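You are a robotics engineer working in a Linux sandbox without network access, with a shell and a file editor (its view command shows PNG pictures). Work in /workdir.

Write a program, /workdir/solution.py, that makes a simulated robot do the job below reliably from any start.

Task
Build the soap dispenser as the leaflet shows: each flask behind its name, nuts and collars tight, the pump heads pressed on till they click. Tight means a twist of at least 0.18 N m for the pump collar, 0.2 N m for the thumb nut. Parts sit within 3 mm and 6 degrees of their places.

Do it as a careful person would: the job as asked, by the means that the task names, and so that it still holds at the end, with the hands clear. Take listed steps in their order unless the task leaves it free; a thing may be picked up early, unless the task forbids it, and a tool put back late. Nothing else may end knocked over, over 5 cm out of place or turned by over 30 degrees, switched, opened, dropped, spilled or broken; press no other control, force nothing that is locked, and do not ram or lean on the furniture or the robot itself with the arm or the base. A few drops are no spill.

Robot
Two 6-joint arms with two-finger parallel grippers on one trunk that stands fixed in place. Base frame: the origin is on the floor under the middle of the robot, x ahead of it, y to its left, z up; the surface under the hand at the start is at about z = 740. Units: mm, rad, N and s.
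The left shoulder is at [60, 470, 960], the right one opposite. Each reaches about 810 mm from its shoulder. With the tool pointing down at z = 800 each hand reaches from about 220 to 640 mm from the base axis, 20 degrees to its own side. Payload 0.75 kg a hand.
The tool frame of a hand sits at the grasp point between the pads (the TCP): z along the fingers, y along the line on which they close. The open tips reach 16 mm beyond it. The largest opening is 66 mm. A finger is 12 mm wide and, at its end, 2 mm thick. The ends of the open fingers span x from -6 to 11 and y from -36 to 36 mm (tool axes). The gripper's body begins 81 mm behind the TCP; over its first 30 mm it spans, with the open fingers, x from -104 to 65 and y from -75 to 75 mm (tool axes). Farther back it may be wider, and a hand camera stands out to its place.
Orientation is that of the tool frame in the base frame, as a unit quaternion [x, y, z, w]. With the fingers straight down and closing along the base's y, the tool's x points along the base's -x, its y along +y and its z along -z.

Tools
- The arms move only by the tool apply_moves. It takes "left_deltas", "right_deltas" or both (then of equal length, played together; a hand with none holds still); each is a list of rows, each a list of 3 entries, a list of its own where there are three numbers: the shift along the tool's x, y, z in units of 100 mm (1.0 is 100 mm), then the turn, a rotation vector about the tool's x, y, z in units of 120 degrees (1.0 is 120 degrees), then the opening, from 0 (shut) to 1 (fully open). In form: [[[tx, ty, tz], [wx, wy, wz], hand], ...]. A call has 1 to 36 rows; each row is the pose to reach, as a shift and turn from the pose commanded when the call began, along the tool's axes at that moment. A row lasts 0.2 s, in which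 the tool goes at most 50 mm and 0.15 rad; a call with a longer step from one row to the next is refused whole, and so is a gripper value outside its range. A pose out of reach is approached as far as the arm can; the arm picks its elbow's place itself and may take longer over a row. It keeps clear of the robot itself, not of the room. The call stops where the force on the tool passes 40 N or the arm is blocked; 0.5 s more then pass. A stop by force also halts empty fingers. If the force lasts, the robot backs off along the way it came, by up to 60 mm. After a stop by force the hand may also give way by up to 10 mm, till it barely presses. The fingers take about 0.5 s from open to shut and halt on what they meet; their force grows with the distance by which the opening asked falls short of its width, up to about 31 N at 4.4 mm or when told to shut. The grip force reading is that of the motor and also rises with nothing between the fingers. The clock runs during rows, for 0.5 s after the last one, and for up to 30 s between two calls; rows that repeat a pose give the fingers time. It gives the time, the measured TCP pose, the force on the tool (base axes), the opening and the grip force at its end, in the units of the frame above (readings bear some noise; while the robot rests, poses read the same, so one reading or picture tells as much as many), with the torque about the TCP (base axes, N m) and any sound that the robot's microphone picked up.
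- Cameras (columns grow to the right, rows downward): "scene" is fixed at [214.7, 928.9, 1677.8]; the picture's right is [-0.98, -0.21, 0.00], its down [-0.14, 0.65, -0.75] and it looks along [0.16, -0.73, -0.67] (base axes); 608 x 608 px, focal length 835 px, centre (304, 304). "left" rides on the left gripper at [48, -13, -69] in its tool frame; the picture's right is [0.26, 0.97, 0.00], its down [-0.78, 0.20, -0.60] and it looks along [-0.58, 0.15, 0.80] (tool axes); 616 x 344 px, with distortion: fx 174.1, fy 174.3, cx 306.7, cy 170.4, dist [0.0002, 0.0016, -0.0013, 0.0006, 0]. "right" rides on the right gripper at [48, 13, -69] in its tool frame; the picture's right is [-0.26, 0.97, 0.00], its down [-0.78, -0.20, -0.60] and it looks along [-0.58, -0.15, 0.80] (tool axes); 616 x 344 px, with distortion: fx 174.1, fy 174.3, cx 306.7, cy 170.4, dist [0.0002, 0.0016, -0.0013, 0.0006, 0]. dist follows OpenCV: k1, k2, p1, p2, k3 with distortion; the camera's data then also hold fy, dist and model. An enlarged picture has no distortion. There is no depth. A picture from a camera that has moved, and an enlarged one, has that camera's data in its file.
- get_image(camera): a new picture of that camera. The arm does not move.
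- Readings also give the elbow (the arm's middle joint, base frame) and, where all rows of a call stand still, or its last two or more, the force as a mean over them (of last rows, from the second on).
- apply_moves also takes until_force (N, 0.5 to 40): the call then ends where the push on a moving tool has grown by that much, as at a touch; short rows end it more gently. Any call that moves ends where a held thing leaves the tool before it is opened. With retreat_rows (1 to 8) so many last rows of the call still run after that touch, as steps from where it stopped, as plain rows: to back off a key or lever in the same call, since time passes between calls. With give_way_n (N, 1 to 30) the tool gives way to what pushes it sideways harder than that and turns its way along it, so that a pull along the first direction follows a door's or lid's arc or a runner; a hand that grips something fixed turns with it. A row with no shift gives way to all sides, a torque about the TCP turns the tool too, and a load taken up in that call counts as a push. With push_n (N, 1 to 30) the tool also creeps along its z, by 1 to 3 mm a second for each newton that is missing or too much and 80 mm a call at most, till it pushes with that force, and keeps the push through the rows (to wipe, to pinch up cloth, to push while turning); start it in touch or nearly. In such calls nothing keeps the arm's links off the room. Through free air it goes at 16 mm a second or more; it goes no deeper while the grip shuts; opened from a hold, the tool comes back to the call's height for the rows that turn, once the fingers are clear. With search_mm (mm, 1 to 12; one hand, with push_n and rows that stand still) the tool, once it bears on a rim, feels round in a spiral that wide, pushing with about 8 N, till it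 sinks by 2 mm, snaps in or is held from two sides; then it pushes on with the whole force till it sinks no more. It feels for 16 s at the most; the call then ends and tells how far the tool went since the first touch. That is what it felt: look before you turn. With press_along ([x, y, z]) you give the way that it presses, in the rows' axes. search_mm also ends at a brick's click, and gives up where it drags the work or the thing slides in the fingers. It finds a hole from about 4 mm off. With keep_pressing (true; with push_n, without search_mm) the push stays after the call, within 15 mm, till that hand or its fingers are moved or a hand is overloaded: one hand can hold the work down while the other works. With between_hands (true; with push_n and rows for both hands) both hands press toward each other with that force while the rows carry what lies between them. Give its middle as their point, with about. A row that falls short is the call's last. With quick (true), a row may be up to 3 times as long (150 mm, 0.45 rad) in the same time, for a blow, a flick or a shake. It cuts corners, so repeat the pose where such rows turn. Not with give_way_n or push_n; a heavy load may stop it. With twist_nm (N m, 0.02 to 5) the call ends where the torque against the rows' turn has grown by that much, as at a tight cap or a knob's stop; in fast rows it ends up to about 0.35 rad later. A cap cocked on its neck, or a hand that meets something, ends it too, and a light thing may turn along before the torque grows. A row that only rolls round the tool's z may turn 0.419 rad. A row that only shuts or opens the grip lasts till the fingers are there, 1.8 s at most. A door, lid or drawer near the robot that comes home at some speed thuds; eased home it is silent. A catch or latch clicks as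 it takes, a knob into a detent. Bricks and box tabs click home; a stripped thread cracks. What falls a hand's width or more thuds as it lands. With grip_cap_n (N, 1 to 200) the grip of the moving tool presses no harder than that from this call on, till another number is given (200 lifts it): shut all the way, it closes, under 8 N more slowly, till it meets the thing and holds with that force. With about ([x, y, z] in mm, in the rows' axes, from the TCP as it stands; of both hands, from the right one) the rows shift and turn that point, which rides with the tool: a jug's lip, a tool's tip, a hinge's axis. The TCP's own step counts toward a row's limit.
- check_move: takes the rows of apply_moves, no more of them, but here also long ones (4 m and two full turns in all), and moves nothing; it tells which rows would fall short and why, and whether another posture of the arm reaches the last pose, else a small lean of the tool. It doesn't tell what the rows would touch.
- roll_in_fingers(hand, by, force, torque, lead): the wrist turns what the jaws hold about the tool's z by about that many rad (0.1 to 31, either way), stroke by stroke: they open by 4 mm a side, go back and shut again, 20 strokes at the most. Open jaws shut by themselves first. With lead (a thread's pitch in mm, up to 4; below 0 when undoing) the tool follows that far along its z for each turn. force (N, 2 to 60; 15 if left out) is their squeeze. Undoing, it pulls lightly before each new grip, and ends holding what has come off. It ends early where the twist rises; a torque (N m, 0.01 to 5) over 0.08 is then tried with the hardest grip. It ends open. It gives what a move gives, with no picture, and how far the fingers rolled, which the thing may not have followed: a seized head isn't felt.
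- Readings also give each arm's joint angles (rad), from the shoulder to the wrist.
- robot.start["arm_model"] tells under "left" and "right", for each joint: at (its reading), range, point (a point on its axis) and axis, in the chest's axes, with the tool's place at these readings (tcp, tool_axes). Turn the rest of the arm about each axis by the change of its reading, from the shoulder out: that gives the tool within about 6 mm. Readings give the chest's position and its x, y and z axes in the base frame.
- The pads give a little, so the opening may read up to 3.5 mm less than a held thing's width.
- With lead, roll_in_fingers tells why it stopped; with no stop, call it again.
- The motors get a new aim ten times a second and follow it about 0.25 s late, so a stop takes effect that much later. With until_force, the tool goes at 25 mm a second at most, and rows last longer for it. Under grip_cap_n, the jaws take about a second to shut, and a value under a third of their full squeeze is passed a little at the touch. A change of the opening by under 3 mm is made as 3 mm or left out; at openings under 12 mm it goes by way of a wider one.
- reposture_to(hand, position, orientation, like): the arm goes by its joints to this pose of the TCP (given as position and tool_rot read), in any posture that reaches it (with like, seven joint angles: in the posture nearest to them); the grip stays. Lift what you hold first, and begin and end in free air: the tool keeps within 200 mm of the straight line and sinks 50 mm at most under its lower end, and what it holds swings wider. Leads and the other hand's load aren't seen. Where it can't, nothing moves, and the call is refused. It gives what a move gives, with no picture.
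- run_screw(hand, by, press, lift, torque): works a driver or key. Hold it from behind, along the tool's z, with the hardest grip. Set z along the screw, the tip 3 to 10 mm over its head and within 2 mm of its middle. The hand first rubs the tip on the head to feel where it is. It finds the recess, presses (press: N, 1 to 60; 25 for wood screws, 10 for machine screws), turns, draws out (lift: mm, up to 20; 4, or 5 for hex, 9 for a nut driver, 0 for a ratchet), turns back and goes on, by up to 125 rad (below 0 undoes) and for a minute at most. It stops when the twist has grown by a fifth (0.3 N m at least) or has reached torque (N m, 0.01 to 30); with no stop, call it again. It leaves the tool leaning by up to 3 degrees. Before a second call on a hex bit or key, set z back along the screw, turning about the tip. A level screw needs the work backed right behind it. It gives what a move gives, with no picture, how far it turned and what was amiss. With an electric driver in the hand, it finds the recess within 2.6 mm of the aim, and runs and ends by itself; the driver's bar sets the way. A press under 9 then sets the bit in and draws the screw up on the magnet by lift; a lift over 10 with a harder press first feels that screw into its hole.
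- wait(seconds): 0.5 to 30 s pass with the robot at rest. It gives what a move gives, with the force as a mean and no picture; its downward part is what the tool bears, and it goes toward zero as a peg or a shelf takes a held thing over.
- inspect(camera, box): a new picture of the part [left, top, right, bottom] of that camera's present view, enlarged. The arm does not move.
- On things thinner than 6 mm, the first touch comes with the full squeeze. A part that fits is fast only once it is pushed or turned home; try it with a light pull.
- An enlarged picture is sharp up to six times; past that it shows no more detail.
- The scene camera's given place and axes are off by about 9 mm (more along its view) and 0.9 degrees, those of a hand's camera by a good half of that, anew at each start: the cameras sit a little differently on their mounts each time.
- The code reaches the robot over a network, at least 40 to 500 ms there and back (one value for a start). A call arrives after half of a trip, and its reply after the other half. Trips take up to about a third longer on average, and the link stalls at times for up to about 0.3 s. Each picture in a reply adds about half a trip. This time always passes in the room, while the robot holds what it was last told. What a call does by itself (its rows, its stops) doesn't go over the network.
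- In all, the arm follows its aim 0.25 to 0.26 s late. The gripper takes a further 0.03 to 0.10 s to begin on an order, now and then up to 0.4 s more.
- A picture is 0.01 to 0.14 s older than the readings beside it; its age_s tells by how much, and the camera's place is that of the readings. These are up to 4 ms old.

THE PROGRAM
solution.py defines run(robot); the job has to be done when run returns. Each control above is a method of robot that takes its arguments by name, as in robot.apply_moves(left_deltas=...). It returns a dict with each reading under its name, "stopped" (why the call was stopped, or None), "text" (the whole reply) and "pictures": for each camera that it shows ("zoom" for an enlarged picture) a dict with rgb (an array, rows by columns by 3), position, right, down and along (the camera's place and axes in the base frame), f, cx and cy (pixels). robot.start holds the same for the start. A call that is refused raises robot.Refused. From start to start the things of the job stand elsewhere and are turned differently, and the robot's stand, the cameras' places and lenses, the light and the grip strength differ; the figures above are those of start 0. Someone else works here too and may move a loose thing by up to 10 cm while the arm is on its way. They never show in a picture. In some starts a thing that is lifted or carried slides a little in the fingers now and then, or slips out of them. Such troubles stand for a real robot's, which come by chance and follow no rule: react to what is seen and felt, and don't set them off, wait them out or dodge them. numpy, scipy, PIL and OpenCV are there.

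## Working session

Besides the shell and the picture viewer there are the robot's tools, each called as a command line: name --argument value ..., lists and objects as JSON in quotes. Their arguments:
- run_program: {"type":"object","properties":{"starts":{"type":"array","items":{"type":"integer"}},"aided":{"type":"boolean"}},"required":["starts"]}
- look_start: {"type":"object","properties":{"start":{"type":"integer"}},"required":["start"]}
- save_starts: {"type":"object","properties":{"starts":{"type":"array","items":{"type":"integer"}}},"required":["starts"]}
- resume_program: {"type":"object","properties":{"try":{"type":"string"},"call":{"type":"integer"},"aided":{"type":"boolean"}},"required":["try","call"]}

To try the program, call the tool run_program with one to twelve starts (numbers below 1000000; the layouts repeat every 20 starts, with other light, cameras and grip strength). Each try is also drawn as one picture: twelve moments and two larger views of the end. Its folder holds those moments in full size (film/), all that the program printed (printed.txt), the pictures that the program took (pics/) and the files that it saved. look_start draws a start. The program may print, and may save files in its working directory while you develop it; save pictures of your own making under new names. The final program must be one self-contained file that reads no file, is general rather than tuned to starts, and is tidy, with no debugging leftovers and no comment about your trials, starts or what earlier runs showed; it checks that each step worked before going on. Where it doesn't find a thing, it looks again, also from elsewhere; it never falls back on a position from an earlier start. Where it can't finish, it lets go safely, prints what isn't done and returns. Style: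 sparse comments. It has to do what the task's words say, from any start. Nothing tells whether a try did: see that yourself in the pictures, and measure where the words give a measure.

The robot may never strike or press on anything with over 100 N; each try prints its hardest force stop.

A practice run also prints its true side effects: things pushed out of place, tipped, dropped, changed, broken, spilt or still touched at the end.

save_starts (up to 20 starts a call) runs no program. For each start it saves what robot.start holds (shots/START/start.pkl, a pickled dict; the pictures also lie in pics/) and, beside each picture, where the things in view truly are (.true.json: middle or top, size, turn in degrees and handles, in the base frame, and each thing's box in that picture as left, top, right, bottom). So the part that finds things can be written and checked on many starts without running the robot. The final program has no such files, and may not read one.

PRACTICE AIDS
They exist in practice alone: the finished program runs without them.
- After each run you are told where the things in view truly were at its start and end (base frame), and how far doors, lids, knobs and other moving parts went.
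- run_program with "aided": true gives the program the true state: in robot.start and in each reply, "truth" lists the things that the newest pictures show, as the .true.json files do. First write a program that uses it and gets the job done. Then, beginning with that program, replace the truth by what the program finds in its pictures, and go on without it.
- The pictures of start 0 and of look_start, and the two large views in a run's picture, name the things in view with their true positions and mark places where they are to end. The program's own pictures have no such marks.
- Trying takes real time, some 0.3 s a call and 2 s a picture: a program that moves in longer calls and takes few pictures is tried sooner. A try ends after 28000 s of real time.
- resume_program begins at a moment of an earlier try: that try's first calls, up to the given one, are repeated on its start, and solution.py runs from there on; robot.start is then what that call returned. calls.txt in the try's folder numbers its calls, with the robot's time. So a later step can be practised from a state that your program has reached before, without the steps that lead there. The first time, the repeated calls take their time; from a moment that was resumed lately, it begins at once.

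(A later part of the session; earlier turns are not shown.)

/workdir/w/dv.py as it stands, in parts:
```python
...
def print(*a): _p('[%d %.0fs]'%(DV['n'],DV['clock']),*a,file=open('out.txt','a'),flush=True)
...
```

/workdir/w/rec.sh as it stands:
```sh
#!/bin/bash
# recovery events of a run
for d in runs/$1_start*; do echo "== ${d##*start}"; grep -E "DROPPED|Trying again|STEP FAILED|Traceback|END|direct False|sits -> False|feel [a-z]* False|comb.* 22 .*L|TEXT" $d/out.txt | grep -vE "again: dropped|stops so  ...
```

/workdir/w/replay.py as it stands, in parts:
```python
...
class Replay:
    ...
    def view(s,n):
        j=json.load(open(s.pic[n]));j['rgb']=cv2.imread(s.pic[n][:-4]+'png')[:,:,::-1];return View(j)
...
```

run_program --starts '[121,122,123,124,125,126,127,128,129,130,131,132]'

```text
start 121: the program ran to its end; ended at 2421 s after 1639 calls; force stops 0; side effects: none; picture: runs/038_start121/film.png
truly, at the start (base frame, mm): shampoo flask middle [497.0, 306.0, 809.0], turned -96.0 degrees; pump insert middle [584.0, -85.0, 821.0], turned -91.0 degrees; body wash flask middle [588.0, 355.0, 809.0], turned -90.0 degrees; pump insert middle [583.0, -140.0, 821.0], turned -91.0 degrees; lotion flask middle [499.0, 396.0, 809.0], turned -84.0 degrees; pump insert middle [582.0, -195.0, 821.0], turned -91.0 degrees; locking yoke middle [348.0, 109.0, 766.0], turned -91.0 degrees; drip tray middle [365.0, 331.0, 761.0], turned 44.0 degrees; pump collar middle [499.0, -74.0, 760.0], turned -91.0 degrees; pump head middle [419.0, -72.0, 763.0], turned -91.0 degrees; pump collar middle [498.0, -137.0, 760.0], turned -91.0 degrees; pump head middle [417.0, -135.0, 763.0], turned -91.0 degrees; pump collar middle [497.0, -200.0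, 760.0], turned -91.0 degrees; pump head middle [416.0, -198.0, 763.0], turned -91.0 degrees; thumb nut middle [324.0, -86.0, 758.0], turned -178.0 degrees; thumb nut middle [342.0, -160.0, 758.0], turned -91.0 degrees
truly, at the end (base frame, mm): shampoo flask middle [538.0, 172.0, 821.0], turned 5.0 degrees; pump insert middle [547.0, 52.0, 843.0], turned -138.0 degrees; body wash flask middle [542.0, 112.0, 821.0], turned -86.0 degrees; pump insert middle [538.0, 172.0, 843.0], turned -160.0 degrees; lotion flask middle [547.0, 53.0, 821.0], turned 94.0 degrees; pump insert middle [542.0, 112.0, 843.0], turned -6.0 degrees; locking yoke middle [543.0, 112.0, 857.0], turned 94.0 degrees; drip tray middle [483.0, 108.0, 773.0], turned 94.0 degrees; pump collar middle [542.0, 112.0, 875.0], turned 154.0 degrees; pump head middle [532.0, 111.0, 909.0], turned -84.0 degrees; pump collar middle [538.0, 172.0, 875.0], turned -175.0 degrees; pump head middle [536.0, 51.0, 909.0], turned -85.0 degrees; pump collar middle [547.0, 53.0, 875.0], turned -26.0 degrees; pump head middle [527.0, 171.0, 909.0], turned -85.0 degrees; thumb nut middle [550.0, 3.0, 866.0], turned 98.0 degrees; thumb nut middle [533.0, 222.0, 866.0], turned -140.0 degrees

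start 122: the program ran to its end; ended at 2278 s after 1438 calls; force stops 0; side effects: none; picture: runs/038_start122/film.png
truly, at the start (base frame, mm): shampoo flask middle [496.0, 226.0, 809.0], turned -97.0 degrees; pump insert middle [574.0, -168.0, 821.0], turned -92.0 degrees; body wash flask middle [588.0, 272.0, 809.0], turned -91.0 degrees; pump insert middle [572.0, -223.0, 821.0], turned -92.0 degrees; lotion flask middle [500.0, 316.0, 809.0], turned -85.0 degrees; pump insert middle [569.0, -278.0, 821.0], turned -92.0 degrees; locking yoke middle [342.0, 32.0, 766.0], turned -92.0 degrees; drip tray middle [393.0, 270.0, 761.0], turned -92.0 degrees; pump collar middle [489.0, -154.0, 760.0], turned -92.0 degrees; pump head middle [409.0, -151.0, 763.0], turned -92.0 degrees; pump collar middle [487.0, -217.0, 760.0], turned -92.0 degrees; pump head middle [406.0, -214.0, 763.0], turned -92.0 degrees; pump collar middle [472.0, -277.0, 760.0], turned -13.0 degrees; pump head middle [403.0, -277.0, 763.0], turned -92.0 degrees; thumb nut middle [334.0, -167.0, 758.0], turned -92.0 degrees; thumb nut middle [333.0, -256.0, 758.0], turned 45.0 degrees
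truly, at the end (base frame, mm): shampoo flask middle [553.0, 83.0, 821.0], turned 177.0 degrees; pump insert middle [549.0, 23.0, 843.0], turned -26.0 degrees; body wash flask middle [549.0, 23.0, 821.0], turned 177.0 degrees; pump insert middle [547.0, -36.0, 843.0], turned -29.0 degrees; lotion flask middle [547.0, -36.0, 821.0], turned 178.0 degrees; pump insert middle [553.0, 82.0, 843.0], turned -149.0 degrees; locking yoke middle [550.0, 23.0, 857.0], turned -92.0 degrees; drip tray middle [490.0, 27.0, 773.0], turned -93.0 degrees; pump collar middle [549.0, 23.0, 875.0], turned 4.0 degrees; pump head middle [537.0, -35.0, 909.0], turned -93.0 degrees; pump collar middle [553.0, 83.0, 875.0], turned -156.0 degrees; pump head middle [538.0, 24.0, 909.0], turned -92.0 degrees; pump collar middle [547.0, -36.0, 875.0], turned 47.0 degrees; pump head middle [542.0, 83.0, 909.0], turned -93.0 degrees; thumb nut middle [554.0, 134.0, 866.0], turned -50.0 degrees; thumb nut middle [544.0, -86.0, 866.0], turned -177.0 degrees

start 123: the program ran to its end; ended at 2142 s after 1476 calls; force stops 0; side effects: none; picture: runs/038_start123/film.png
truly, at the start (base frame, mm): shampoo flask middle [492.0, 290.0, 809.0], turned -54.0 degrees; pump insert middle [571.0, -89.0, 821.0], turned -89.0 degrees; body wash flask middle [562.0, 351.0, 809.0], turned -88.0 degrees; pump insert middle [572.0, -144.0, 821.0], turned -89.0 degrees; lotion flask middle [465.0, 371.0, 809.0], turned 136.0 degrees; pump insert middle [572.0, -199.0, 821.0], turned -89.0 degrees; locking yoke middle [329.0, 98.0, 766.0], turned -89.0 degrees; drip tray middle [328.0, 323.0, 761.0], turned -53.0 degrees; pump collar middle [490.0, -68.0, 760.0], turned 23.0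 degrees; pump head middle [419.0, -80.0, 763.0], turned -62.0 degrees; pump collar middle [487.0, -143.0, 760.0], turned -89.0 degrees; pump head middle [429.0, -142.0, 763.0], turned -157.0 degrees; pump collar middle [487.0, -206.0, 760.0], turned -89.0 degrees; pump head middle [427.0, -218.0, 763.0], turned -26.0 degrees; thumb nut middle [339.0, -93.0, 758.0], turned 34.0 degrees; thumb nut middle [351.0, -167.0, 758.0], turned -175.0 degrees
truly, at the end (base frame, mm): shampoo flask middle [536.0, 160.0, 821.0], turned 179.0 degrees; pump insert middle [537.0, 160.0, 843.0], turned -57.0 degrees; body wash flask middle [537.0, 100.0, 821.0], turned -90.0 degrees; pump insert middle [537.0, 101.0, 843.0], turned -30.0 degrees; lotion flask middle [537.0, 40.0, 821.0], turned 0.0 degrees; pump insert middle [538.0, 39.0, 843.0], turned -1.0 degrees; locking yoke middle [536.0, 99.0, 857.0], turned 91.0 degrees; drip tray middle [477.0, 101.0, 773.0], turned 90.0 degrees; pump collar middle [537.0, 100.0, 875.0], turned 31.0 degrees; pump head middle [527.0, 39.0, 909.0], turned -89.0 degrees; pump collar middle [536.0, 160.0, 875.0], turned -152.0 degrees; pump head middle [526.0, 160.0, 909.0], turned -89.0 degrees; pump collar middle [537.0, 40.0, 875.0], turned -30.0 degrees; pump head middle [526.0, 100.0, 909.0], turned -89.0 degrees; thumb nut middle [536.0, 210.0, 866.0], turned 44.0 degrees; thumb nut middle [537.0, -10.0, 866.0], turned -37.0 degrees

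start 124: the program ran to its end; ended at 1933 s after 1504 calls; force stops 0; side effects: none; picture: runs/038_start124/film.png
truly, at the start (base frame, mm): shampoo flask middle [457.0, 222.0, 809.0], turned -92.0 degrees; pump insert middle [571.0, -163.0, 821.0], turned -87.0 degrees; body wash flask middle [544.0, 276.0, 809.0], turned -86.0 degrees; pump insert middle [574.0, -218.0, 821.0], turned -87.0 degrees; lotion flask middle [465.0, 301.0, 809.0], turned 12.0 degrees; pump insert middle [577.0, -273.0, 821.0], turned -87.0 degrees; locking yoke middle [322.0, 15.0, 766.0], turned -87.0 degrees; drip tray middle [374.0, 204.0, 761.0], turned 92.0 degrees; pump collar middle [486.0, -157.0, 760.0], turned -87.0 degrees; pump head middle [405.0, -161.0, 763.0], turned -87.0 degrees; pump collar middle [471.0, -217.0, 760.0], turned -26.0 degrees; pump head middle [408.0, -224.0, 763.0], turned -87.0 degrees; pump collar middle [492.0, -283.0, 760.0], turned -87.0 degrees; pump head middle [411.0, -287.0, 763.0], turned -87.0 degrees; thumb nut middle [332.0, -185.0, 758.0], turned -87.0 degrees; thumb nut middle [335.0, -255.0, 758.0], turned -87.0 degrees
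truly, at the end (base frame, mm): shampoo flask middle [526.0, 85.0, 821.0], turned 1.0 degrees; pump insert middle [532.0, -34.0, 843.0], turned -94.0 degrees; body wash flask middle [529.0, 25.0, 821.0], turned -87.0 degrees; pump insert middle [529.0, 26.0, 843.0], turned -110.0 degrees; lotion flask middle [532.0, -35.0, 821.0], turned 92.0 degrees; pump insert middle [526.0, 85.0, 843.0], turned -127.0 degrees; locking yoke middle [529.0, 24.0, 857.0], turned -87.0 degrees; drip tray middle [470.0, 23.0, 773.0], turned -87.0 degrees; pump collar middle [526.0, 85.0, 875.0], turned -159.0 degrees; pump head middle [521.0, -34.0, 909.0], turned -89.0 degrees; pump collar middle [532.0, -35.0, 875.0], turned 24.0 degrees; pump head middle [515.0, 85.0, 909.0], turned -88.0 degrees; pump collar middle [529.0, 25.0, 875.0], turned 34.0 degrees; pump head middle [518.0, 25.0, 909.0], turned -86.0 degrees; thumb nut middle [523.0, 135.0, 866.0], turned -121.0 degrees; thumb nut middle [534.0, -85.0, 866.0], turned 106.0 degrees

start 125: the program ran to its end; ended at 2398 s after 1561 calls; force stops 0; side effects: none; picture: runs/038_start125/film.png
truly, at the start (base frame, mm): shampoo flask middle [526.0, 183.0, 809.0], turned -100.0 degrees; pump insert middle [590.0, -213.0, 821.0], turned -95.0 degrees; body wash flask middle [620.0, 226.0, 809.0], turned -94.0 degrees; pump insert middle [585.0, -268.0, 821.0], turned -95.0 degrees; lotion flask middle [549.0, 282.0, 809.0], turned -118.0 degrees; pump insert middle [581.0, -323.0, 821.0], turned -95.0 degrees; locking yoke middle [366.0, -5.0, 766.0], turned -95.0 degrees; drip tray middle [425.0, 231.0, 761.0], turned -95.0 degrees; pump collar middle [506.0, -197.0, 760.0], turned -95.0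 degrees; pump head middle [425.0, -190.0, 763.0], turned -95.0 degrees; pump collar middle [501.0, -259.0, 760.0], turned -95.0 degrees; pump head middle [420.0, -253.0, 763.0], turned -95.0 degrees; pump collar middle [496.0, -322.0, 760.0], turned -95.0 degrees; pump head middle [415.0, -316.0, 763.0], turned -95.0 degrees; thumb nut middle [369.0, -195.0, 758.0], turned 92.0 degrees; thumb nut middle [355.0, -271.0, 758.0], turned -99.0 degrees
truly, at the end (base frame, mm): shampoo flask middle [572.0, 36.0, 821.0], turned 174.0 degrees; pump insert middle [567.0, -24.0, 843.0], turned -20.0 degrees; body wash flask middle [568.0, -24.0, 821.0], turned -95.0 degrees; pump insert middle [562.0, -84.0, 843.0], turned -62.0 degrees; lotion flask middle [562.0, -84.0, 821.0], turned 174.0 degrees; pump insert middle [572.0, 35.0, 843.0], turned -162.0 degrees; locking yoke middle [568.0, -25.0, 857.0], turned -95.0 degrees; drip tray middle [509.0, -20.0, 773.0], turned 85.0 degrees; pump collar middle [572.0, 36.0, 875.0], turned -7.0 degrees; pump head middle [556.0, -23.0, 909.0], turned -94.0 degrees; pump collar middle [562.0, -84.0, 875.0], turned -11.0 degrees; pump head middle [551.0, -83.0, 909.0], turned -95.0 degrees; pump collar middle [568.0, -24.0, 875.0], turned 26.0 degrees; pump head middle [561.0, 36.0, 909.0], turned -95.0 degrees; thumb nut middle [558.0, -134.0, 866.0], turned -72.0 degrees; thumb nut middle [576.0, 85.0, 866.0], turned -111.0 degrees

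start 126: the program ran to its end; ended at 1796 s after 1238 calls; force stops 0; side effects: none; picture: runs/038_start126/film.png
truly, at the start (base frame, mm): shampoo flask middle [463.0, 190.0, 809.0], turned -66.0 degrees; pump insert middle [513.0, -197.0, 821.0], turned -96.0 degrees; body wash flask middle [557.0, 241.0, 809.0], turned -95.0 degrees; pump insert middle [507.0, -251.0, 821.0], turned -96.0 degrees; lotion flask middle [472.0, 291.0, 809.0], turned -89.0 degrees; pump insert middle [501.0, -306.0, 821.0], turned -96.0 degrees; locking yoke middle [296.0, 19.0, 766.0], turned -96.0 degrees; drip tray middle [380.0, 228.0, 761.0], turned -94.0 degrees; pump collar middle [430.0, -177.0, 760.0], turned -96.0 degrees; pump head middle [367.0, -172.0, 763.0], turned -75.0 degrees; pump collar middle [423.0, -240.0, 760.0], turned -96.0 degrees; pump head middle [342.0, -231.0, 763.0], turned -96.0 degrees; pump collar middle [415.0, -303.0, 760.0], turned -96.0 degrees; pump head middle [335.0, -294.0, 763.0], turned -96.0 degrees; thumb nut middle [267.0, -194.0, 758.0], turned -93.0 degrees; thumb nut middle [265.0, -249.0, 758.0], turned -96.0 degrees
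truly, at the end (base frame, mm): shampoo flask middle [508.0, 56.0, 821.0], turned 172.0 degrees; pump insert middle [501.0, -3.0, 843.0], turned -1.0 degrees; body wash flask middle [501.0, -4.0, 821.0], turned 172.0 degrees; pump insert middle [494.0, -63.0, 843.0], turned 27.0 degrees; lotion flask middle [494.0, -64.0, 821.0], turned 83.0 degrees; pump insert middle [508.0, 56.0, 843.0], turned -158.0 degrees; locking yoke middle [501.0, -5.0, 857.0], turned -96.0 degrees; drip tray middle [442.0, 4.0, 773.0], turned -96.0 degrees; pump collar middle [494.0, -64.0, 875.0], turned -36.0 degrees; pump head middle [483.0, -62.0, 909.0], turned -97.0 degrees; pump collar middle [501.0, -4.0, 875.0], turned 4.0 degrees; pump head middle [490.0, -2.0, 909.0], turned -98.0 degrees; pump collar middle [508.0, 56.0, 875.0], turned 20.0 degrees; pump head middle [498.0, 58.0, 909.0], turned -97.0 degrees; thumb nut middle [514.0, 105.0, 866.0], turned 127.0 degrees; thumb nut middle [488.0, -113.0, 866.0], turned 49.0 degrees

start 127: the program ran to its end; ended at 2379 s after 1553 calls; force stops 0; side effects: none; picture: runs/038_start127/film.png
truly, at the start (base frame, mm): shampoo flask middle [484.0, 226.0, 809.0], turned 19.0 degrees; pump insert middle [607.0, -146.0, 821.0], turned -89.0 degrees; body wash flask middle [591.0, 294.0, 809.0], turned -88.0 degrees; pump insert middle [609.0, -201.0, 821.0], turned -89.0 degrees; lotion flask middle [500.0, 331.0, 809.0], turned -82.0 degrees; pump insert middle [610.0, -256.0, 821.0], turned -89.0 degrees; locking yoke middle [362.0, 38.0, 766.0], turned -89.0 degrees; drip tray middle [340.0, 270.0, 761.0], turned -112.0 degrees; pump collar middle [522.0, -138.0, 760.0], turned -89.0 degrees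; pump head middle [427.0, -144.0, 763.0], turned -161.0 degrees; pump collar middle [524.0, -201.0, 760.0], turned -89.0 degrees; pump head middle [443.0, -203.0, 763.0], turned -89.0 degrees; pump collar middle [512.0, -273.0, 760.0], turned 141.0 degrees; pump head middle [445.0, -266.0, 763.0], turned -89.0 degrees; thumb nut middle [353.0, -172.0, 758.0], turned -81.0 degrees; thumb nut middle [370.0, -232.0, 758.0], turned -89.0 degrees
truly, at the end (base frame, mm): shampoo flask middle [569.0, 102.0, 821.0], turned -90.0 degrees; pump insert middle [568.0, 103.0, 843.0], turned -21.0 degrees; body wash flask middle [570.0, 43.0, 821.0], turned -180.0 degrees; pump insert middle [570.0, 43.0, 843.0], turned -12.0 degrees; lotion flask middle [571.0, -17.0, 821.0], turned -179.0 degrees; pump insert middle [571.0, -17.0, 843.0], turned -12.0 degrees; locking yoke middle [570.0, 43.0, 857.0], turned -89.0 degrees; drip tray middle [511.0, 41.0, 773.0], turned -89.0 degrees; pump collar middle [569.0, 102.0, 875.0], turned -149.0 degrees; pump head middle [559.0, 42.0, 909.0], turned -88.0 degrees; pump collar middle [570.0, 43.0, 875.0], turned -74.0 degrees; pump head middle [560.0, -17.0, 909.0], turned -89.0 degrees; pump collar middle [571.0, -17.0, 875.0], turned 88.0 degrees; pump head middle [558.0, 103.0, 909.0], turned -87.0 degrees; thumb nut middle [567.0, 153.0, 866.0], turned -39.0 degrees; thumb nut middle [572.0, -67.0, 866.0], turned 57.0 degrees

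start 128: the program ran to its end; ended at 1824 s after 1316 calls; force stops 0; side effects: none; picture: runs/038_start128/film.png
truly, at the start (base frame, mm): shampoo flask middle [469.0, 301.0, 809.0], turned -95.0 degrees; pump insert middle [564.0, -89.0, 821.0], turned -90.0 degrees; body wash flask middle [559.0, 351.0, 809.0], turned -89.0 degrees; pump insert middle [564.0, -144.0, 821.0], turned -90.0 degrees; lotion flask middle [469.0, 391.0, 809.0], turned -83.0 degrees; pump insert middle [564.0, -199.0, 821.0], turned -90.0 degrees; locking yoke middle [324.0, 101.0, 766.0], turned -90.0 degrees; drip tray middle [315.0, 334.0, 761.0], turned 71.0 degrees; pump collar middle [482.0, -92.0, 760.0], turned -104.0 degrees; pump head middle [398.0, -79.0, 763.0], turned -90.0 degrees; pump collar middle [494.0, -154.0, 760.0], turned 158.0 degrees; pump head middle [388.0, -151.0, 763.0], turned 156.0 degrees; pump collar middle [479.0, -205.0, 760.0], turned -90.0 degrees; pump head middle [398.0, -205.0, 763.0], turned -90.0 degrees; thumb nut middle [324.0, -99.0, 758.0], turned -90.0 degrees; thumb nut middle [324.0, -169.0, 758.0], turned -90.0 degrees
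truly, at the end (base frame, mm): shampoo flask middle [531.0, 162.0, 821.0], turned 89.0 degrees; pump insert middle [530.0, 162.0, 843.0], turned -21.0 degrees; body wash flask middle [531.0, 101.0, 821.0], turned -90.0 degrees; pump insert middle [532.0, 41.0, 843.0], turned -120.0 degrees; lotion flask middle [531.0, 41.0, 821.0], turned 90.0 degrees; pump insert middle [531.0, 102.0, 843.0], turned -155.0 degrees; locking yoke middle [531.0, 101.0, 857.0], turned 90.0 degrees; drip tray middle [472.0, 102.0, 773.0], turned -90.0 degrees; pump collar middle [531.0, 101.0, 875.0], turned 166.0 degrees; pump head middle [521.0, 102.0, 909.0], turned -90.0 degrees; pump collar middle [531.0, 162.0, 875.0], turned 95.0 degrees; pump head middle [520.0, 162.0, 909.0], turned -90.0 degrees; pump collar middle [531.0, 41.0, 875.0], turned 9.0 degrees; pump head middle [521.0, 41.0, 909.0], turned -89.0 degrees; thumb nut middle [531.0, 211.0, 866.0], turned -56.0 degrees; thumb nut middle [530.0, -9.0, 866.0], turned 113.0 degrees

start 129: the program ran to its end; ended at 1896 s after 1525 calls; force stops 0; side effects: none; picture: runs/038_start129/film.png
truly, at the start (base frame, mm): shampoo flask middle [522.0, 260.0, 809.0], turned -98.0 degrees; pump insert middle [595.0, -135.0, 821.0], turned -93.0 degrees; body wash flask middle [615.0, 305.0, 809.0], turned -92.0 degrees; pump insert middle [591.0, -190.0, 821.0], turned -93.0 degrees; lotion flask middle [527.0, 350.0, 809.0], turned -86.0 degrees; pump insert middle [588.0, -244.0, 821.0], turned -93.0 degrees; locking yoke middle [366.0, 69.0, 766.0], turned -93.0 degrees; drip tray middle [373.0, 291.0, 761.0], turned 64.0 degrees; pump collar middle [510.0, -120.0, 760.0], turned -93.0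 degrees; pump head middle [430.0, -115.0, 763.0], turned -93.0 degrees; pump collar middle [507.0, -183.0, 760.0], turned -93.0 degrees; pump head middle [425.0, -172.0, 763.0], turned 63.0 degrees; pump collar middle [518.0, -243.0, 760.0], turned 80.0 degrees; pump head middle [422.0, -241.0, 763.0], turned -93.0 degrees; thumb nut middle [349.0, -113.0, 758.0], turned -62.0 degrees; thumb nut middle [350.0, -201.0, 758.0], turned -93.0 degrees
truly, at the end (base frame, mm): shampoo flask middle [576.0, 116.0, 821.0], turned -3.0 degrees; body wash flask middle [572.0, 58.0, 821.0], turned -94.0 degrees; pump insert middle [573.0, 58.0, 843.0], turned -14.0 degrees; lotion flask middle [569.0, -2.0, 821.0], turned -4.0 degrees; pump insert middle [569.0, -2.0, 843.0], turned -2.0 degrees; locking yoke middle [572.0, 58.0, 857.0], turned -93.0 degrees; drip tray middle [513.0, 61.0, 773.0], turned -93.0 degrees; pump head middle [562.0, 58.0, 909.0], turned -93.0 degrees; pump collar middle [572.0, 58.0, 875.0], turned -103.0 degrees; pump head middle [558.0, -2.0, 909.0], turned -91.0 degrees; pump collar middle [569.0, -2.0, 875.0], turned 170.0 degrees; pump head middle [566.0, 117.0, 909.0], turned -93.0 degrees; thumb nut middle [579.0, 167.0, 866.0], turned -39.0 degrees; thumb nut middle [565.0, -53.0, 866.0], turned 45.0 degrees

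start 130: the program ran to its end; ended at 1907 s after 1311 calls; force stops 0; side effects: none; picture: runs/038_start130/film.png
truly, at the start (base frame, mm): shampoo flask middle [471.0, 259.0, 809.0], turned -95.0 degrees; pump insert middle [563.0, -132.0, 821.0], turned -90.0 degrees; body wash flask middle [561.0, 308.0, 809.0], turned -89.0 degrees; pump insert middle [563.0, -187.0, 821.0], turned -90.0 degrees; lotion flask middle [472.0, 349.0, 809.0], turned -83.0 degrees; pump insert middle [563.0, -242.0, 821.0], turned -90.0 degrees; locking yoke middle [325.0, 60.0, 766.0], turned -90.0 degrees; drip tray middle [366.0, 299.0, 761.0], turned -90.0 degrees; pump collar middle [478.0, -122.0, 760.0], turned -90.0 degrees; pump head middle [398.0, -121.0, 763.0], turned -90.0 degrees; pump collar middle [495.0, -194.0, 760.0], turned 50.0 degrees; pump head middle [397.0, -184.0, 763.0], turned -90.0 degrees; pump collar middle [487.0, -258.0, 760.0], turned -73.0 degrees; pump head middle [397.0, -247.0, 763.0], turned -90.0 degrees; thumb nut middle [323.0, -140.0, 758.0], turned -90.0 degrees; thumb nut middle [335.0, -206.0, 758.0], turned -119.0 degrees
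truly, at the end (base frame, mm): shampoo flask middle [533.0, 117.0, 821.0], turned -1.0 degrees; pump insert middle [533.0, 58.0, 843.0], turned -33.0 degrees; body wash flask middle [532.0, 58.0, 821.0], turned -91.0 degrees; pump insert middle [532.0, -1.0, 843.0], turned -25.0 degrees; lotion flask middle [531.0, -1.0, 821.0], turned 0.0 degrees; pump insert middle [534.0, 117.0, 843.0], turned -152.0 degrees; locking yoke middle [533.0, 58.0, 857.0], turned 89.0 degrees; drip tray middle [473.0, 59.0, 773.0], turned -90.0 degrees; pump collar middle [533.0, 117.0, 875.0], turned -128.0 degrees; pump head middle [522.0, 58.0, 909.0], turned -90.0 degrees; pump collar middle [532.0, 58.0, 875.0], turned 173.0 degrees; pump head middle [521.0, -1.0, 909.0], turned -90.0 degrees; pump collar middle [531.0, -1.0, 875.0], turned 19.0 degrees; pump head middle [523.0, 117.0, 909.0], turned -91.0 degrees; thumb nut middle [533.0, 168.0, 866.0], turned -56.0 degrees; thumb nut middle [531.0, -52.0, 866.0], turned 42.0 degrees

start 131: the program ran to its end; ended at 1787 s after 1401 calls; force stops 0; side effects: none; picture: runs/038_start131/film.png
truly, at the start (base frame, mm): shampoo flask middle [505.0, 208.0, 809.0], turned -99.0 degrees; pump insert middle [571.0, -188.0, 821.0], turned -94.0 degrees; body wash flask middle [599.0, 252.0, 809.0], turned -93.0 degrees; pump insert middle [567.0, -243.0, 821.0], turned -94.0 degrees; lotion flask middle [512.0, 298.0, 809.0], turned -87.0 degrees; pump insert middle [563.0, -297.0, 821.0], turned -94.0 degrees; locking yoke middle [346.0, 19.0, 766.0], turned -94.0 degrees; drip tray middle [403.0, 256.0, 761.0], turned -94.0 degrees; pump collar middle [496.0, -185.0, 760.0], turned 16.0 degrees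; pump head middle [406.0, -168.0, 763.0], turned 40.0 degrees; pump collar middle [483.0, -234.0, 760.0], turned -94.0 degrees; pump head middle [402.0, -228.0, 763.0], turned -94.0 degrees; pump collar middle [478.0, -297.0, 760.0], turned -94.0 degrees; pump head middle [391.0, -305.0, 763.0], turned -44.0 degrees; thumb nut middle [312.0, -163.0, 758.0], turned 74.0 degrees; thumb nut middle [310.0, -263.0, 758.0], turned 145.0 degrees
truly, at the end (base frame, mm): shampoo flask middle [552.0, 67.0, 821.0], turned -94.0 degrees; pump insert middle [549.0, 7.0, 843.0], turned 3.0 degrees; body wash flask middle [550.0, 7.0, 821.0], turned -93.0 degrees; pump insert middle [546.0, -53.0, 843.0], turned -10.0 degrees; lotion flask middle [546.0, -53.0, 821.0], turned 177.0 degrees; pump insert middle [553.0, 67.0, 843.0], turned -153.0 degrees; locking yoke middle [550.0, 7.0, 857.0], turned -93.0 degrees; drip tray middle [491.0, 10.0, 773.0], turned -93.0 degrees; pump collar middle [552.0, 67.0, 875.0], turned -34.0 degrees; pump head middle [539.0, 8.0, 909.0], turned -94.0 degrees; pump collar middle [546.0, -53.0, 875.0], turned -1.0 degrees; pump head middle [536.0, -52.0, 909.0], turned -92.0 degrees; pump collar middle [550.0, 7.0, 875.0], turned 17.0 degrees; pump head middle [542.0, 68.0, 909.0], turned -92.0 degrees; thumb nut middle [555.0, 116.0, 866.0], turned 97.0 degrees; thumb nut middle [544.0, -103.0, 866.0], turned -75.0 degrees

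start 132: the program ran to its end; ended at 1690 s after 1287 calls; force stops 0; side effects: none; picture: runs/038_start132/film.png
truly, at the start (base frame, mm): shampoo flask middle [450.0, 159.0, 809.0], turned -99.0 degrees; pump insert middle [517.0, -236.0, 821.0], turned -94.0 degrees; body wash flask middle [544.0, 203.0, 809.0], turned -93.0 degrees; pump insert middle [513.0, -291.0, 821.0], turned -94.0 degrees; lotion flask middle [474.0, 262.0, 809.0], turned 102.0 degrees; pump insert middle [509.0, -346.0, 821.0], turned -94.0 degrees; locking yoke middle [291.0, -30.0, 766.0], turned -94.0 degrees; drip tray middle [348.0, 207.0, 761.0], turned -94.0 degrees; pump collar middle [433.0, -220.0, 760.0], turned -94.0 degrees; pump head middle [352.0, -215.0, 763.0], turned -94.0 degrees; pump collar middle [428.0, -283.0, 760.0], turned -94.0 degrees; pump head middle [348.0, -277.0, 763.0], turned -94.0 degrees; pump collar middle [424.0, -346.0, 760.0], turned -94.0 degrees; pump head middle [343.0, -340.0, 763.0], turned -94.0 degrees; thumb nut middle [277.0, -229.0, 758.0], turned -94.0 degrees; thumb nut middle [272.0, -299.0, 758.0], turned -94.0 degrees
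truly, at the end (base frame, mm): shampoo flask middle [502.0, 15.0, 821.0], turned -5.0 degrees; body wash flask middle [498.0, -44.0, 821.0], turned -95.0 degrees; pump insert middle [493.0, -105.0, 843.0], turned -91.0 degrees; lotion flask middle [493.0, -104.0, 821.0], turned -5.0 degrees; pump insert middle [502.0, 14.0, 843.0], turned 32.0 degrees; locking yoke middle [498.0, -46.0, 857.0], turned -94.0 degrees; drip tray middle [438.0, -39.0, 773.0], turned -94.0 degrees; pump collar middle [502.0, 15.0, 875.0], turned -3.0 degrees; pump head middle [486.0, -44.0, 909.0], turned -92.0 degrees; pump collar middle [498.0, -44.0, 875.0], turned -1.0 degrees; pump head middle [492.0, 15.0, 909.0], turned -93.0 degrees; pump collar middle [493.0, -104.0, 875.0], turned 13.0 degrees; pump head middle [482.0, -104.0, 909.0], turned -94.0 degrees; thumb nut middle [506.0, 65.0, 866.0], turned 139.0 degrees; thumb nut middle [489.0, -154.0, 866.0], turned 56.0 degrees
```

```bash
cd /workdir && bash w/rec.sh 038 100 16; grep -c 'CHECKPOINT clear_hands' runs/038_start*/out.txt | tr '\n' ' '
```

```text
== 121
[315s]   feel yoke False |1 0 33 f1|1 0 30 f2|0 1 26 f2|1 1 26 f2|0 1 23 f2|1 1 23 f3|1 -0 22 f6|1 -
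[353s]   feel yoke False |-1 0 32 f1|-0 0 28 f1|-0 0 25 f0|-0 0 24 f1|0 -0 22 f0|0 -0 21 f1|1 -0 21 
[399s]   feel yoke False |-0 0 32 f2|-0 -0 28 f1|-0 0 24 f-1|0 0 23 f1|1 -0 22 f2|1 -0 22 f3|1 -1 22
[412s] put_back
[507s]  nut is not where it was
[1221s] insert right cost 4  tilt 52 az 84 at 20 -255 755.6
[1648s] collar right cost 3  tilt 30 az -56 at -61 -245 752.0
[2156s]  head is not where it was
[2227s] head right cost 3  tilt 30 az -176 at -139 -299 752.0
[2334s] head right cost 3  tilt 30 az 155 at -126 -238 752.0
[2421s] END real 6143 moves 5650 pics 353
== 122
[1510s] collar right cost 3  tilt 30 az -50 at -51 -242 752.0
[1950s] head right cost 3  tilt 30 az 160 at -124 -304 752.0
[1964s]  head is not where it was
[1974s] head right cost 3  tilt 30 az 161 at -123 -243 752.0
[2092s] head right cost 3  tilt 30 az -167 at -187 -275 752.0
[2278s] END real 5483 moves 4975 pics 389
== 123
[932s] insert right cost 3  tilt 44 az 10 at 34 -190 755.6
[1055s]  fingers missed the insert
[1367s] collar right cost 3  tilt 30 az -20 at -51 -242 752.0
[1837s] head right cost 3  tilt 30 az -97 at -108 -308 752.0
[1941s] head right cost 2  tilt 30 az -88 at -107 -250 752.0
[2039s] head right cost 3  tilt 30 az -3 at -107 -174 752.0
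[2142s] END real 5196 moves 4747 pics 317
== 124
[546s]  nut is not where it was
[572s]    stopped in row 4 (right hand): the held thing left the tool; the commanded pose is now the
[572s]  right arm was stopped: stopped in row 4 (right hand): the held thing left the tool; the comm
[586s] comb 0.96/197 -192 -181 758 L0
[1060s]  fingers missed the collar
[1326s] collar right cost 3  tilt 30 az -20 at -50 -179 752.0
[1710s] head right cost 3  tilt 30 az 171 at -122 -306 752.0
[1796s] head right cost 3  tilt 37 az -169 at -122 -242 752.0
[1932s] END real 4906 moves 4502 pics 284
== 125
[42s] tray left cost 4  tilt 20 az 90 at -165 240 752.0
[261s]   feel False |0 -1 42 f2|-0 -0 37 f2|-0 -0 37 f2|0 -0 37 f1|2 -0 37 f4|2 -0 37 f7|w1 1 37 f6|
[290s] lotion left cost 2  tilt 30 az 7 at -39 305 752.0
[444s] nut right cost 2  tilt 30 az -120 at -188 -264 752.0
[500s]  nut is not where it was
[2223s] head right cost 3  tilt 37 az 151 at -118 -301 752.0
[2398s] END real 6013 moves 5501 pics 394
== 126
[608s]  nut is not where it was
[1660s] head right cost 3  tilt 30 az -170 at -121 -305 752.0
[1796s] END real 4665 moves 4295 pics 269
== 127
[52s]  tray is not where it was
[1045s] insert right cost 4  tilt 52 az -20 at 35 -190 755.6
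[1297s] collar right cost 3  tilt 30 az -49 at -50 -244 752.0
[1633s] collar right cost 3  tilt 30 az 1 at -49 -180 752.0
[2153s] head right cost 3  tilt 30 az -179 at -122 -306 752.0
[2265s] head right cost 3  tilt 30 az 161 at -122 -242 752.0
[2379s] END real 5496 moves 4988 pics 378
== 128
[1205s] collar right cost 3  tilt 37 az -50 at -36 -254 752.0
[1729s] head right cost 3  tilt 30 az -170 at -125 -302 752.0
[1768s] sits -> False head -0 7 -0 0 -0 1.5
[1824s] END real 4677 moves 4308 pics 256
== 129
[838s] insert right cost 4  tilt 44 az 10 at 34 -191 755.6
[1017s] collar right cost 3  tilt 30 az -50 at -49 -244 752.0
[1290s] collar right cost 3  tilt 30 az -20 at -49 -180 752.0
[1747s] head right cost 3  tilt 30 az -170 at -121 -306 752.0
[1896s] END real 4806 moves 4426 pics 260
== 130
[1271s] collar right cost 3  tilt 30 az -20 at -48 -180 752.0
[1752s] head right cost 2  tilt 30 az -170 at -116 -305 752.0
[1907s] END real 4718 moves 4332 pics 264
== 131
[1230s] collar right cost 3  tilt 37 az -30 at -42 -193 752.0
[1648s] head right cost 3  tilt 30 az -102 at -137 -309 752.0
[1787s] END real 4388 moves 4015 pics 264
== 132
[93s]    stopped in row 5 (left hand): the held thing left the tool; the commanded pose is now the m
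[93s]  left arm was stopped: stopped in row 5 (left hand): the held thing left the tool; the command
[113s] comb 0.85/310 -59 199 805 L0
[208s]   feel False |2 0 46 f2|1 1 39 f3|2 0 39 f3|2 1 37 f2|3 1 35 f3|4 -0 34 f7|4 -0 34 f7|3 -0 35
[1159s]  collar is not where it was
[1560s] head right cost 3  tilt 30 az -179 at -120 -240 752.0
[1690s] END real 4483 moves 4106 pics 249
runs/038_start121/out.txt:1 runs/038_start122/out.txt:1 runs/038_start123/out.txt:1 runs/038_start124/out.txt:1 runs/038_start125/out.txt:1 runs/038_start126/out.txt:1 runs/038_start127/out.txt:1 runs/038_start128/out.txt:1 runs/038_start129/out.txt:1 runs/038_start130/out.txt:1 runs/038_start131/out.txt:1 runs/038_start132/out.txt:1 
```

```bash
cd /workdir && awk '/put yoke/,/CHECKPOINT set_yoke/' runs/038_start121/out.txt | grep -vE 'sight \w+ \w+ B|match (head|nut|collar|insert)' | sed 's/^\[\([0-9]*\) [0-9]*s\]/\1/' | cut -c1-330 | head -60
```

```text
207 put yoke -0.1 -0.1 854.1 ========
207 survey right (-150, -30, 760)
211   sight right True SL 0.86/513 -0.1 0.3 0.1 | 0.0 -0.0 -0.1 | slid 0.1 -0.1 -0.1
219 reach_for yoke left cost 3.1 direct True tilt 37 az 90 at -205.2 0.2 764.0
223   sight left True SL 0.84/227 -0.3 -0.7 0.1 | -0.0 -0.0 0.1 | slid -0.2 -0.2 0.0
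223   match yoke 1.00/234 -0.0 -0.0 0.1 0.0 0.0 0.0 @ -205.5 -0.3 764.0
226   sight left True S 0.82/149 -0.1 -0.1 -0.1 | 0.0 0.1 0.0 | slid -0.2 -0.3 0.0
226   match yoke 0.98/252 -0.0 -0.2 0.1 0.1 -0.0 0.0 @ -205.5 -0.5 764.1
230 reach_for -> None 1.1 -0.8 0.5
232 take -> None width 41.2
236   sight left True S 0.87/111 0.6 -0.7 0.2 | 0.0 -0.0 -0.1 | slid 0.2 -0.9 0.0
236   match yoke 0.95/234 -0.0 0.2 1.3 -0.9 0.1 0.4 @ -54.8 3.8 908.9
239   sight left True S 0.95/39 -0.1 0.2 -0.1 | 0.0 0.0 -0.0 | slid 0.2 -0.8 0.0
239   match yoke 0.97/238 0.0 -0.1 -0.1 0.0 0.0 0.0 @ -0.7 1.2 892.9
239   pose err 0.7 -1.4 38.9 -0.1 -0.9 0.1 az -90
254   feel yoke False |1.3 0.8 33.8 f1|1.4 0.6 30.2 f2|0.6 1.1 26.3 f2|1.5 1.0 26.3 f2|0.8 1.1 23.1 f2|1.3 1.0 23.2 f3|1.5 -0.1 22.7 f6|1.9 -0.8 22.9 f9|1.8 -1.1 22.9 f9|w0.1 -1.2 23.2 f4|-0.0 -1.1 23.2 f5|w-0.4 -1.6 22.7 f6|-0.5 -1.7 22.7 f7|w-1.7 -1.4 22.5 f5|-1.8 -1.4 22.5 f6 rot 1.3 0.5 0.5
257   sight left True SL 0.73/119 1.4 -0.6 -0.3 | -0.0 0.0 0.2 | slid 1.4 -1.0 0.3
257   match yoke 0.96/232 -0.1 -0.0 -0.1 -0.2 0.8 0.2 @ -53.7 -0.6 904.0
260   sight left True S 0.95/41 -1.4 0.4 -0.4 | 0.1 0.2 -0.4 | slid 0.7 -0.9 -0.1
260   match yoke 0.98/237 -0.0 0.0 0.0 0.2 0.1 -0.2 @ -1.6 0.6 894.4
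260   pose err 1.4 -0.7 40.3 -0.1 -0.8 -0.2 az -90
274   feel yoke False |-1.4 0.8 32.0 f1|-0.7 0.3 28.7 f1|-0.4 0.7 25.6 f0|-0.3 0.3 24.3 f1|0.3 -0.0 22.1 f0|0.4 -0.2 21.0 f1|1.7 -0.8 21.4 f3|1.9 -1.2 21.0 f7|w1.1 -1.4 20.8 f5|1.1 -1.4 20.8 f5|w-0.1 0.0 21.1 f2|0.1 0.1 21.0 f3|w2.2 0.4 20.7 f4|0.8 0.4 20.7 f3 rot 0.8 -0.5 0.2
277   sight left True SL 0.86/112 0.1 -0.3 -0.2 | -0.0 0.0 -0.2 | slid 0.8 -1.2 -0.3
277   match yoke 0.96/233 -0.2 -0.1 -0.2 0.3 0.8 -0.1 @ -52.6 -0.0 906.2
280   sight left True S 0.92/36 -0.6 0.1 -0.2 | 0.0 0.1 -0.1 | slid 0.5 -1.2 -0.3
280   match yoke 0.97/230 -0.0 0.1 -0.0 0.3 -0.0 -0.2 @ -0.9 0.5 897.3
280   pose err 2.1 -0.5 43.2 0.3 -0.2 -0.0 az -90
296   feel yoke False |-0.8 0.1 32.3 f2|-0.8 -0.0 28.8 f1|-0.5 0.5 24.2 f-1|0.4 0.4 23.2 f1|1.3 -0.1 22.4 f2|1.8 -0.6 22.3 f3|1.8 -1.0 22.2 f6|w2.3 -1.3 22.2 f6|1.8 -1.1 22.1 f6|w-1.2 0.7 12.7 f0|-0.6 0.7 12.7 f2|0.8 -0.1 12.4 f8|w3.3 -0.7 12.6 f6|3.2 -0.7 12.6 f7|w0.5 -1.1 12.0 f4|0.4 -1.1 11.9 f6 rot 1.0 0.3 0.4
299   sight left False SL 0.00/0 0.0 0.0 0.0 | 0.0 -0.0 0.0 | slid 0.5 -1.2 -0.3
299   match yoke 0.53/135 -0.5 0.6 -0.9 -0.6 -0.8 -0.0 @ -41.8 11.1 905.0
299   match yoke 0.52/134 -0.4 0.5 -1.3 -0.3 -1.0 -0.1 @ -41.8 11.1 905.0
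302   sight left False SL 0.10/16 0.0 0.0 0.0 | -0.0 0.0 0.0 | slid 0.5 -1.2 -0.3
302   match yoke 0.50/125 7.3 0.3 -6.8 -0.2 -2.2 -0.4 @ -57.0 15.1 909.2
302   match yoke 0.50/140 -38.5 -0.8 23.5 0.6 -4.5 1.3 @ -57.0 15.1 909.2
305   sight left False SL 0.49/25 0.0 0.0 0.0 | -0.0 -0.0 -0.0 | slid 0.5 -1.2 -0.3
305   match yoke 0.48/118 -27.8 1.1 22.4 -1.3 1.4 -1.0 @ -7.6 -3.0 894.7
305   match yoke 0.47/117 -27.6 1.1 22.2 -1.3 1.5 -1.0 @ -7.6 -3.0 894.7
306 put_back TEXT
310   sight left False SL 0.51/206 0.0 0.0 0.0 | 0.0 -0.0 0.0 | slid 0.5 -1.2 -0.3
310   match yoke 0.41/107 -4.6 0.9 -4.6 0.7 -0.8 1.1 @ -206.1 -6.7 827.4
310   match yoke 0.95/226 13.4 -0.7 -3.4 -0.7 -21.2 -2.2 @ -206.1 -6.7 827.4
313   sight left False SL 0.54/119 0.0 0.0 0.0 | -0.0 -0.0 0.0 | slid 0.5 -1.2 -0.3
313   match yoke 0.94/217 -0.1 -0.1 0.1 -0.2 -0.3 0.1 @ -207.7 -3.8 804.0
313   pose err -2.8 -3.4 39.8 0.1 0.2 -0.1 az 87
323   feel yoke True |-1.1 -3.3 33.4 f2|0.5 -1.0 21.9 f1|0.3 -0.7 11.4 f2|0.1 0.0 6.2 f1|-0.1 -0.1 3.3 f2|-0.3 0.3 0.9 f1|-0.3 0.1 0.5 f4|-0.3 0.0 -0.0 f8|0.1 0.2 -0.2 f10|0.2 0.2 -0.2 f14 rot -0.4 0.1 -0.3
328   sight left False SL 0.59/109 0.0 0.0 0.0 | 0.0 0.0 -0.0 | slid 0.6 -1.3 -0.3
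328   match yoke 1.00/265 -1.4 -0.5 -0.4 0.0 0.0 -1.1 @ -204.9 -0.3 764.2
328 sits -> True yoke -1.4 -0.5 0.0 0.0 0.0 -1.1
328 reach_for yoke left cost 3.1 direct True tilt 37 az 89 at -206.3 -0.8 764.2
331   sight left False SL 0.56/176 0.0 0.0 0.0 | -0.0 0.0 0.0 | slid 0.6 -1.3 -0.4
331   match yoke 1.00/237 -1.5 0.5 -0.2 0.0 0.0 0.2 @ -206.2 -0.7 764.2
334   sight left True SL 0.70/139 9.3 4.3 2.0 | -0.2 -0.4 -1.7 | slid 8.7 -2.0 -2.1
334   match yoke 0.99/256 2.0 -2.3 2.1 -0.0 0.0 -0.1 @ -199.6 5.4 764.0
338 reach_for -> None -0.2 0.0 0.4
340 take -> None width 41.2
344   sight left False SL 0.46/37 0.0 0.0 0.0 | -0.0 0.0 0.0 | slid 8.7 -2.0 -2.1
344   match yoke 0.93/225 0.5 0.0 -0.1 -0.3 0.3 0.1 @ -54.8 3.0 906.8
347   sight left True SL 0.82/159 4.2 -1.3 0.1 | 0.0 -0.0 -4.8 | slid 12.6 -9.2 -6.8
347   match yoke 0.95/226 -0.1 0.0 0.2 -0.3 -0.0 0.2 @ -66.0 -0.6 913.8
350   sight left True SL 0.95/39 -0.8 -0.0 -0.0 | 0.0 0.1 -0.1 | slid 11.8 -9.8 -6.8
```

```bash
cd /workdir && for d in runs/0{25,29,33,38}_start*; do echo -n "${d##*start}: "; awk '/put yoke/,/CHECKPOINT set_yoke/' $d/out.txt | grep 'feel yoke' | python3 -c "
import sys,re
print(' ; '.join(l.split()[4][0]+''.join(' w%.0f'%float(m) for m in re.findall(r'(\S+) f\S+\|w',l)) for l in sys.stdin),end='')"; echo -n " | "; done; echo; awk '/put yoke/,/CHECKPOINT set_yoke/' runs/038_start121/out.txt | tail -9 | grep -v 'sight' | cut -c1-400; grep -E 'sits.*flask' runs/038_start121/out.txt; ls runs/038_start121/o0{236,239,257,260,299}*
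```

```text
85:  | 86: T w18 | 87: T | 88: T w22 | 89: T | 90: T w21 w8 | 91: T w23 w23 w23 | 92: T w10 w10 | 93: T | 94: T | 95: T | 96:  | 100: T | 101: T | 102: T w22 | 103: T w18 | 104: T w22 w22 w8 | 105: F w13 w13 w13 ; N ; T w18 w18 | 106: T | 107: T w23 | 108: T w17 | 97: F w23 w21 w20 | 98: F w23 w23 w23 ; T w9 w8 | 99: T w18 | 109: T | 110: T w9 | 111: F w23 w23 w23 ; F w24 w24 w24 ; T w24 w23 w24 w18 | 112: T | 113: T w24 w23 | 114: T | 115: T w17 | 116: T | 117: T | 118: T w23 w23 w23 | 119: T | 120: T | 121: F w23 w23 w23 ; F w21 w21 w21 ; F w22 w22 w12 w13 ; T ; T | 122: T w22 | 123: T | 124: T | 125: T | 126: T w15 | 127: T w23 w23 | 128: T w9 | 129: T | 130: T w8 | 131: T w23 | 132: T | 
[350 471s]   match yoke 0.94/223 -0.0 -0.0 0.0 0.2 0.0 -0.1 @ -1.9 0.3 894.3
[350 471s]   pose err 1.8 -0.3 40.2 0.2 -0.4 0.0 az -90
[365 486s]   feel yoke True |-2.0 -0.3 33.0 f2|-0.7 -0.4 29.2 f1|0.1 0.2 26.3 f2|1.0 -0.4 26.3 f2|1.0 -0.4 23.6 f2|-0.3 0.3 20.7 f1|-0.1 0.3 18.6 f2|-0.0 0.2 16.2 f1|0.1 -0.3 15.3 f4|-0.1 0.3 8.3 f2|0.1 -0.0 3.7 f3|-0.1 -0.1 1.8 f3|0.0 -0.2 1.0 f4|0.0 -0.3 0.6 f6|0.1 -0.2 0.5 f8 rot 0.8 -0.4 -0.4
[370 490s]   match yoke 0.96/167 -0.6 -1.2 -0.2 -0.0 0.0 -0.4 @ -0.1 -0.1 854.1
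[370 490s] sits -> True yoke 0.6 1.2 0.0 0.0 0.0 -0.4
[370 490s] CHECKPOINT set_yoke 370
[121 135s] sits -> True shampoo flask -0.6 -0.1 0.0 0.0 0.0 -0.2
[164 177s] sits -> True body wash flask -0.1 0.4 0.0 0.0 0.0 -0.2
[207 229s] sits -> True lotion flask 0.5 0.1 0.0 0.0 0.0 -0.6
runs/038_start121/o0236_6_yoke.jpg
runs/038_start121/o0239_7_yoke.jpg
runs/038_start121/o0257_8_yoke.jpg
runs/038_start121/o0260_9_yoke.jpg
runs/038_start121/o0299_2_yoke.jpg
runs/038_start121/o0299_3_yoke.jpg
```

```bash
cd /workdir && cat > /tmp/y1.py <<'E'
exec(open('/workdir/w/replay.py').read())
d=sys.argv[1];R=Replay(d,'set_flasks');ims=[]
for n in map(int,sys.argv[2:]):
    ims.append((255*(R.view(n).rgb[:,:,::-1]/255.)**.7).astype('uint8'))
cv2.imwrite('/tmp/m.png',np.vstack([np.hstack(ims[k:k+2]) for k in range(0,len(ims),2)]))
E
python3 /tmp/y1.py /workdir/runs/038_start121 235 236 238 239
```

```text
(no output)
```

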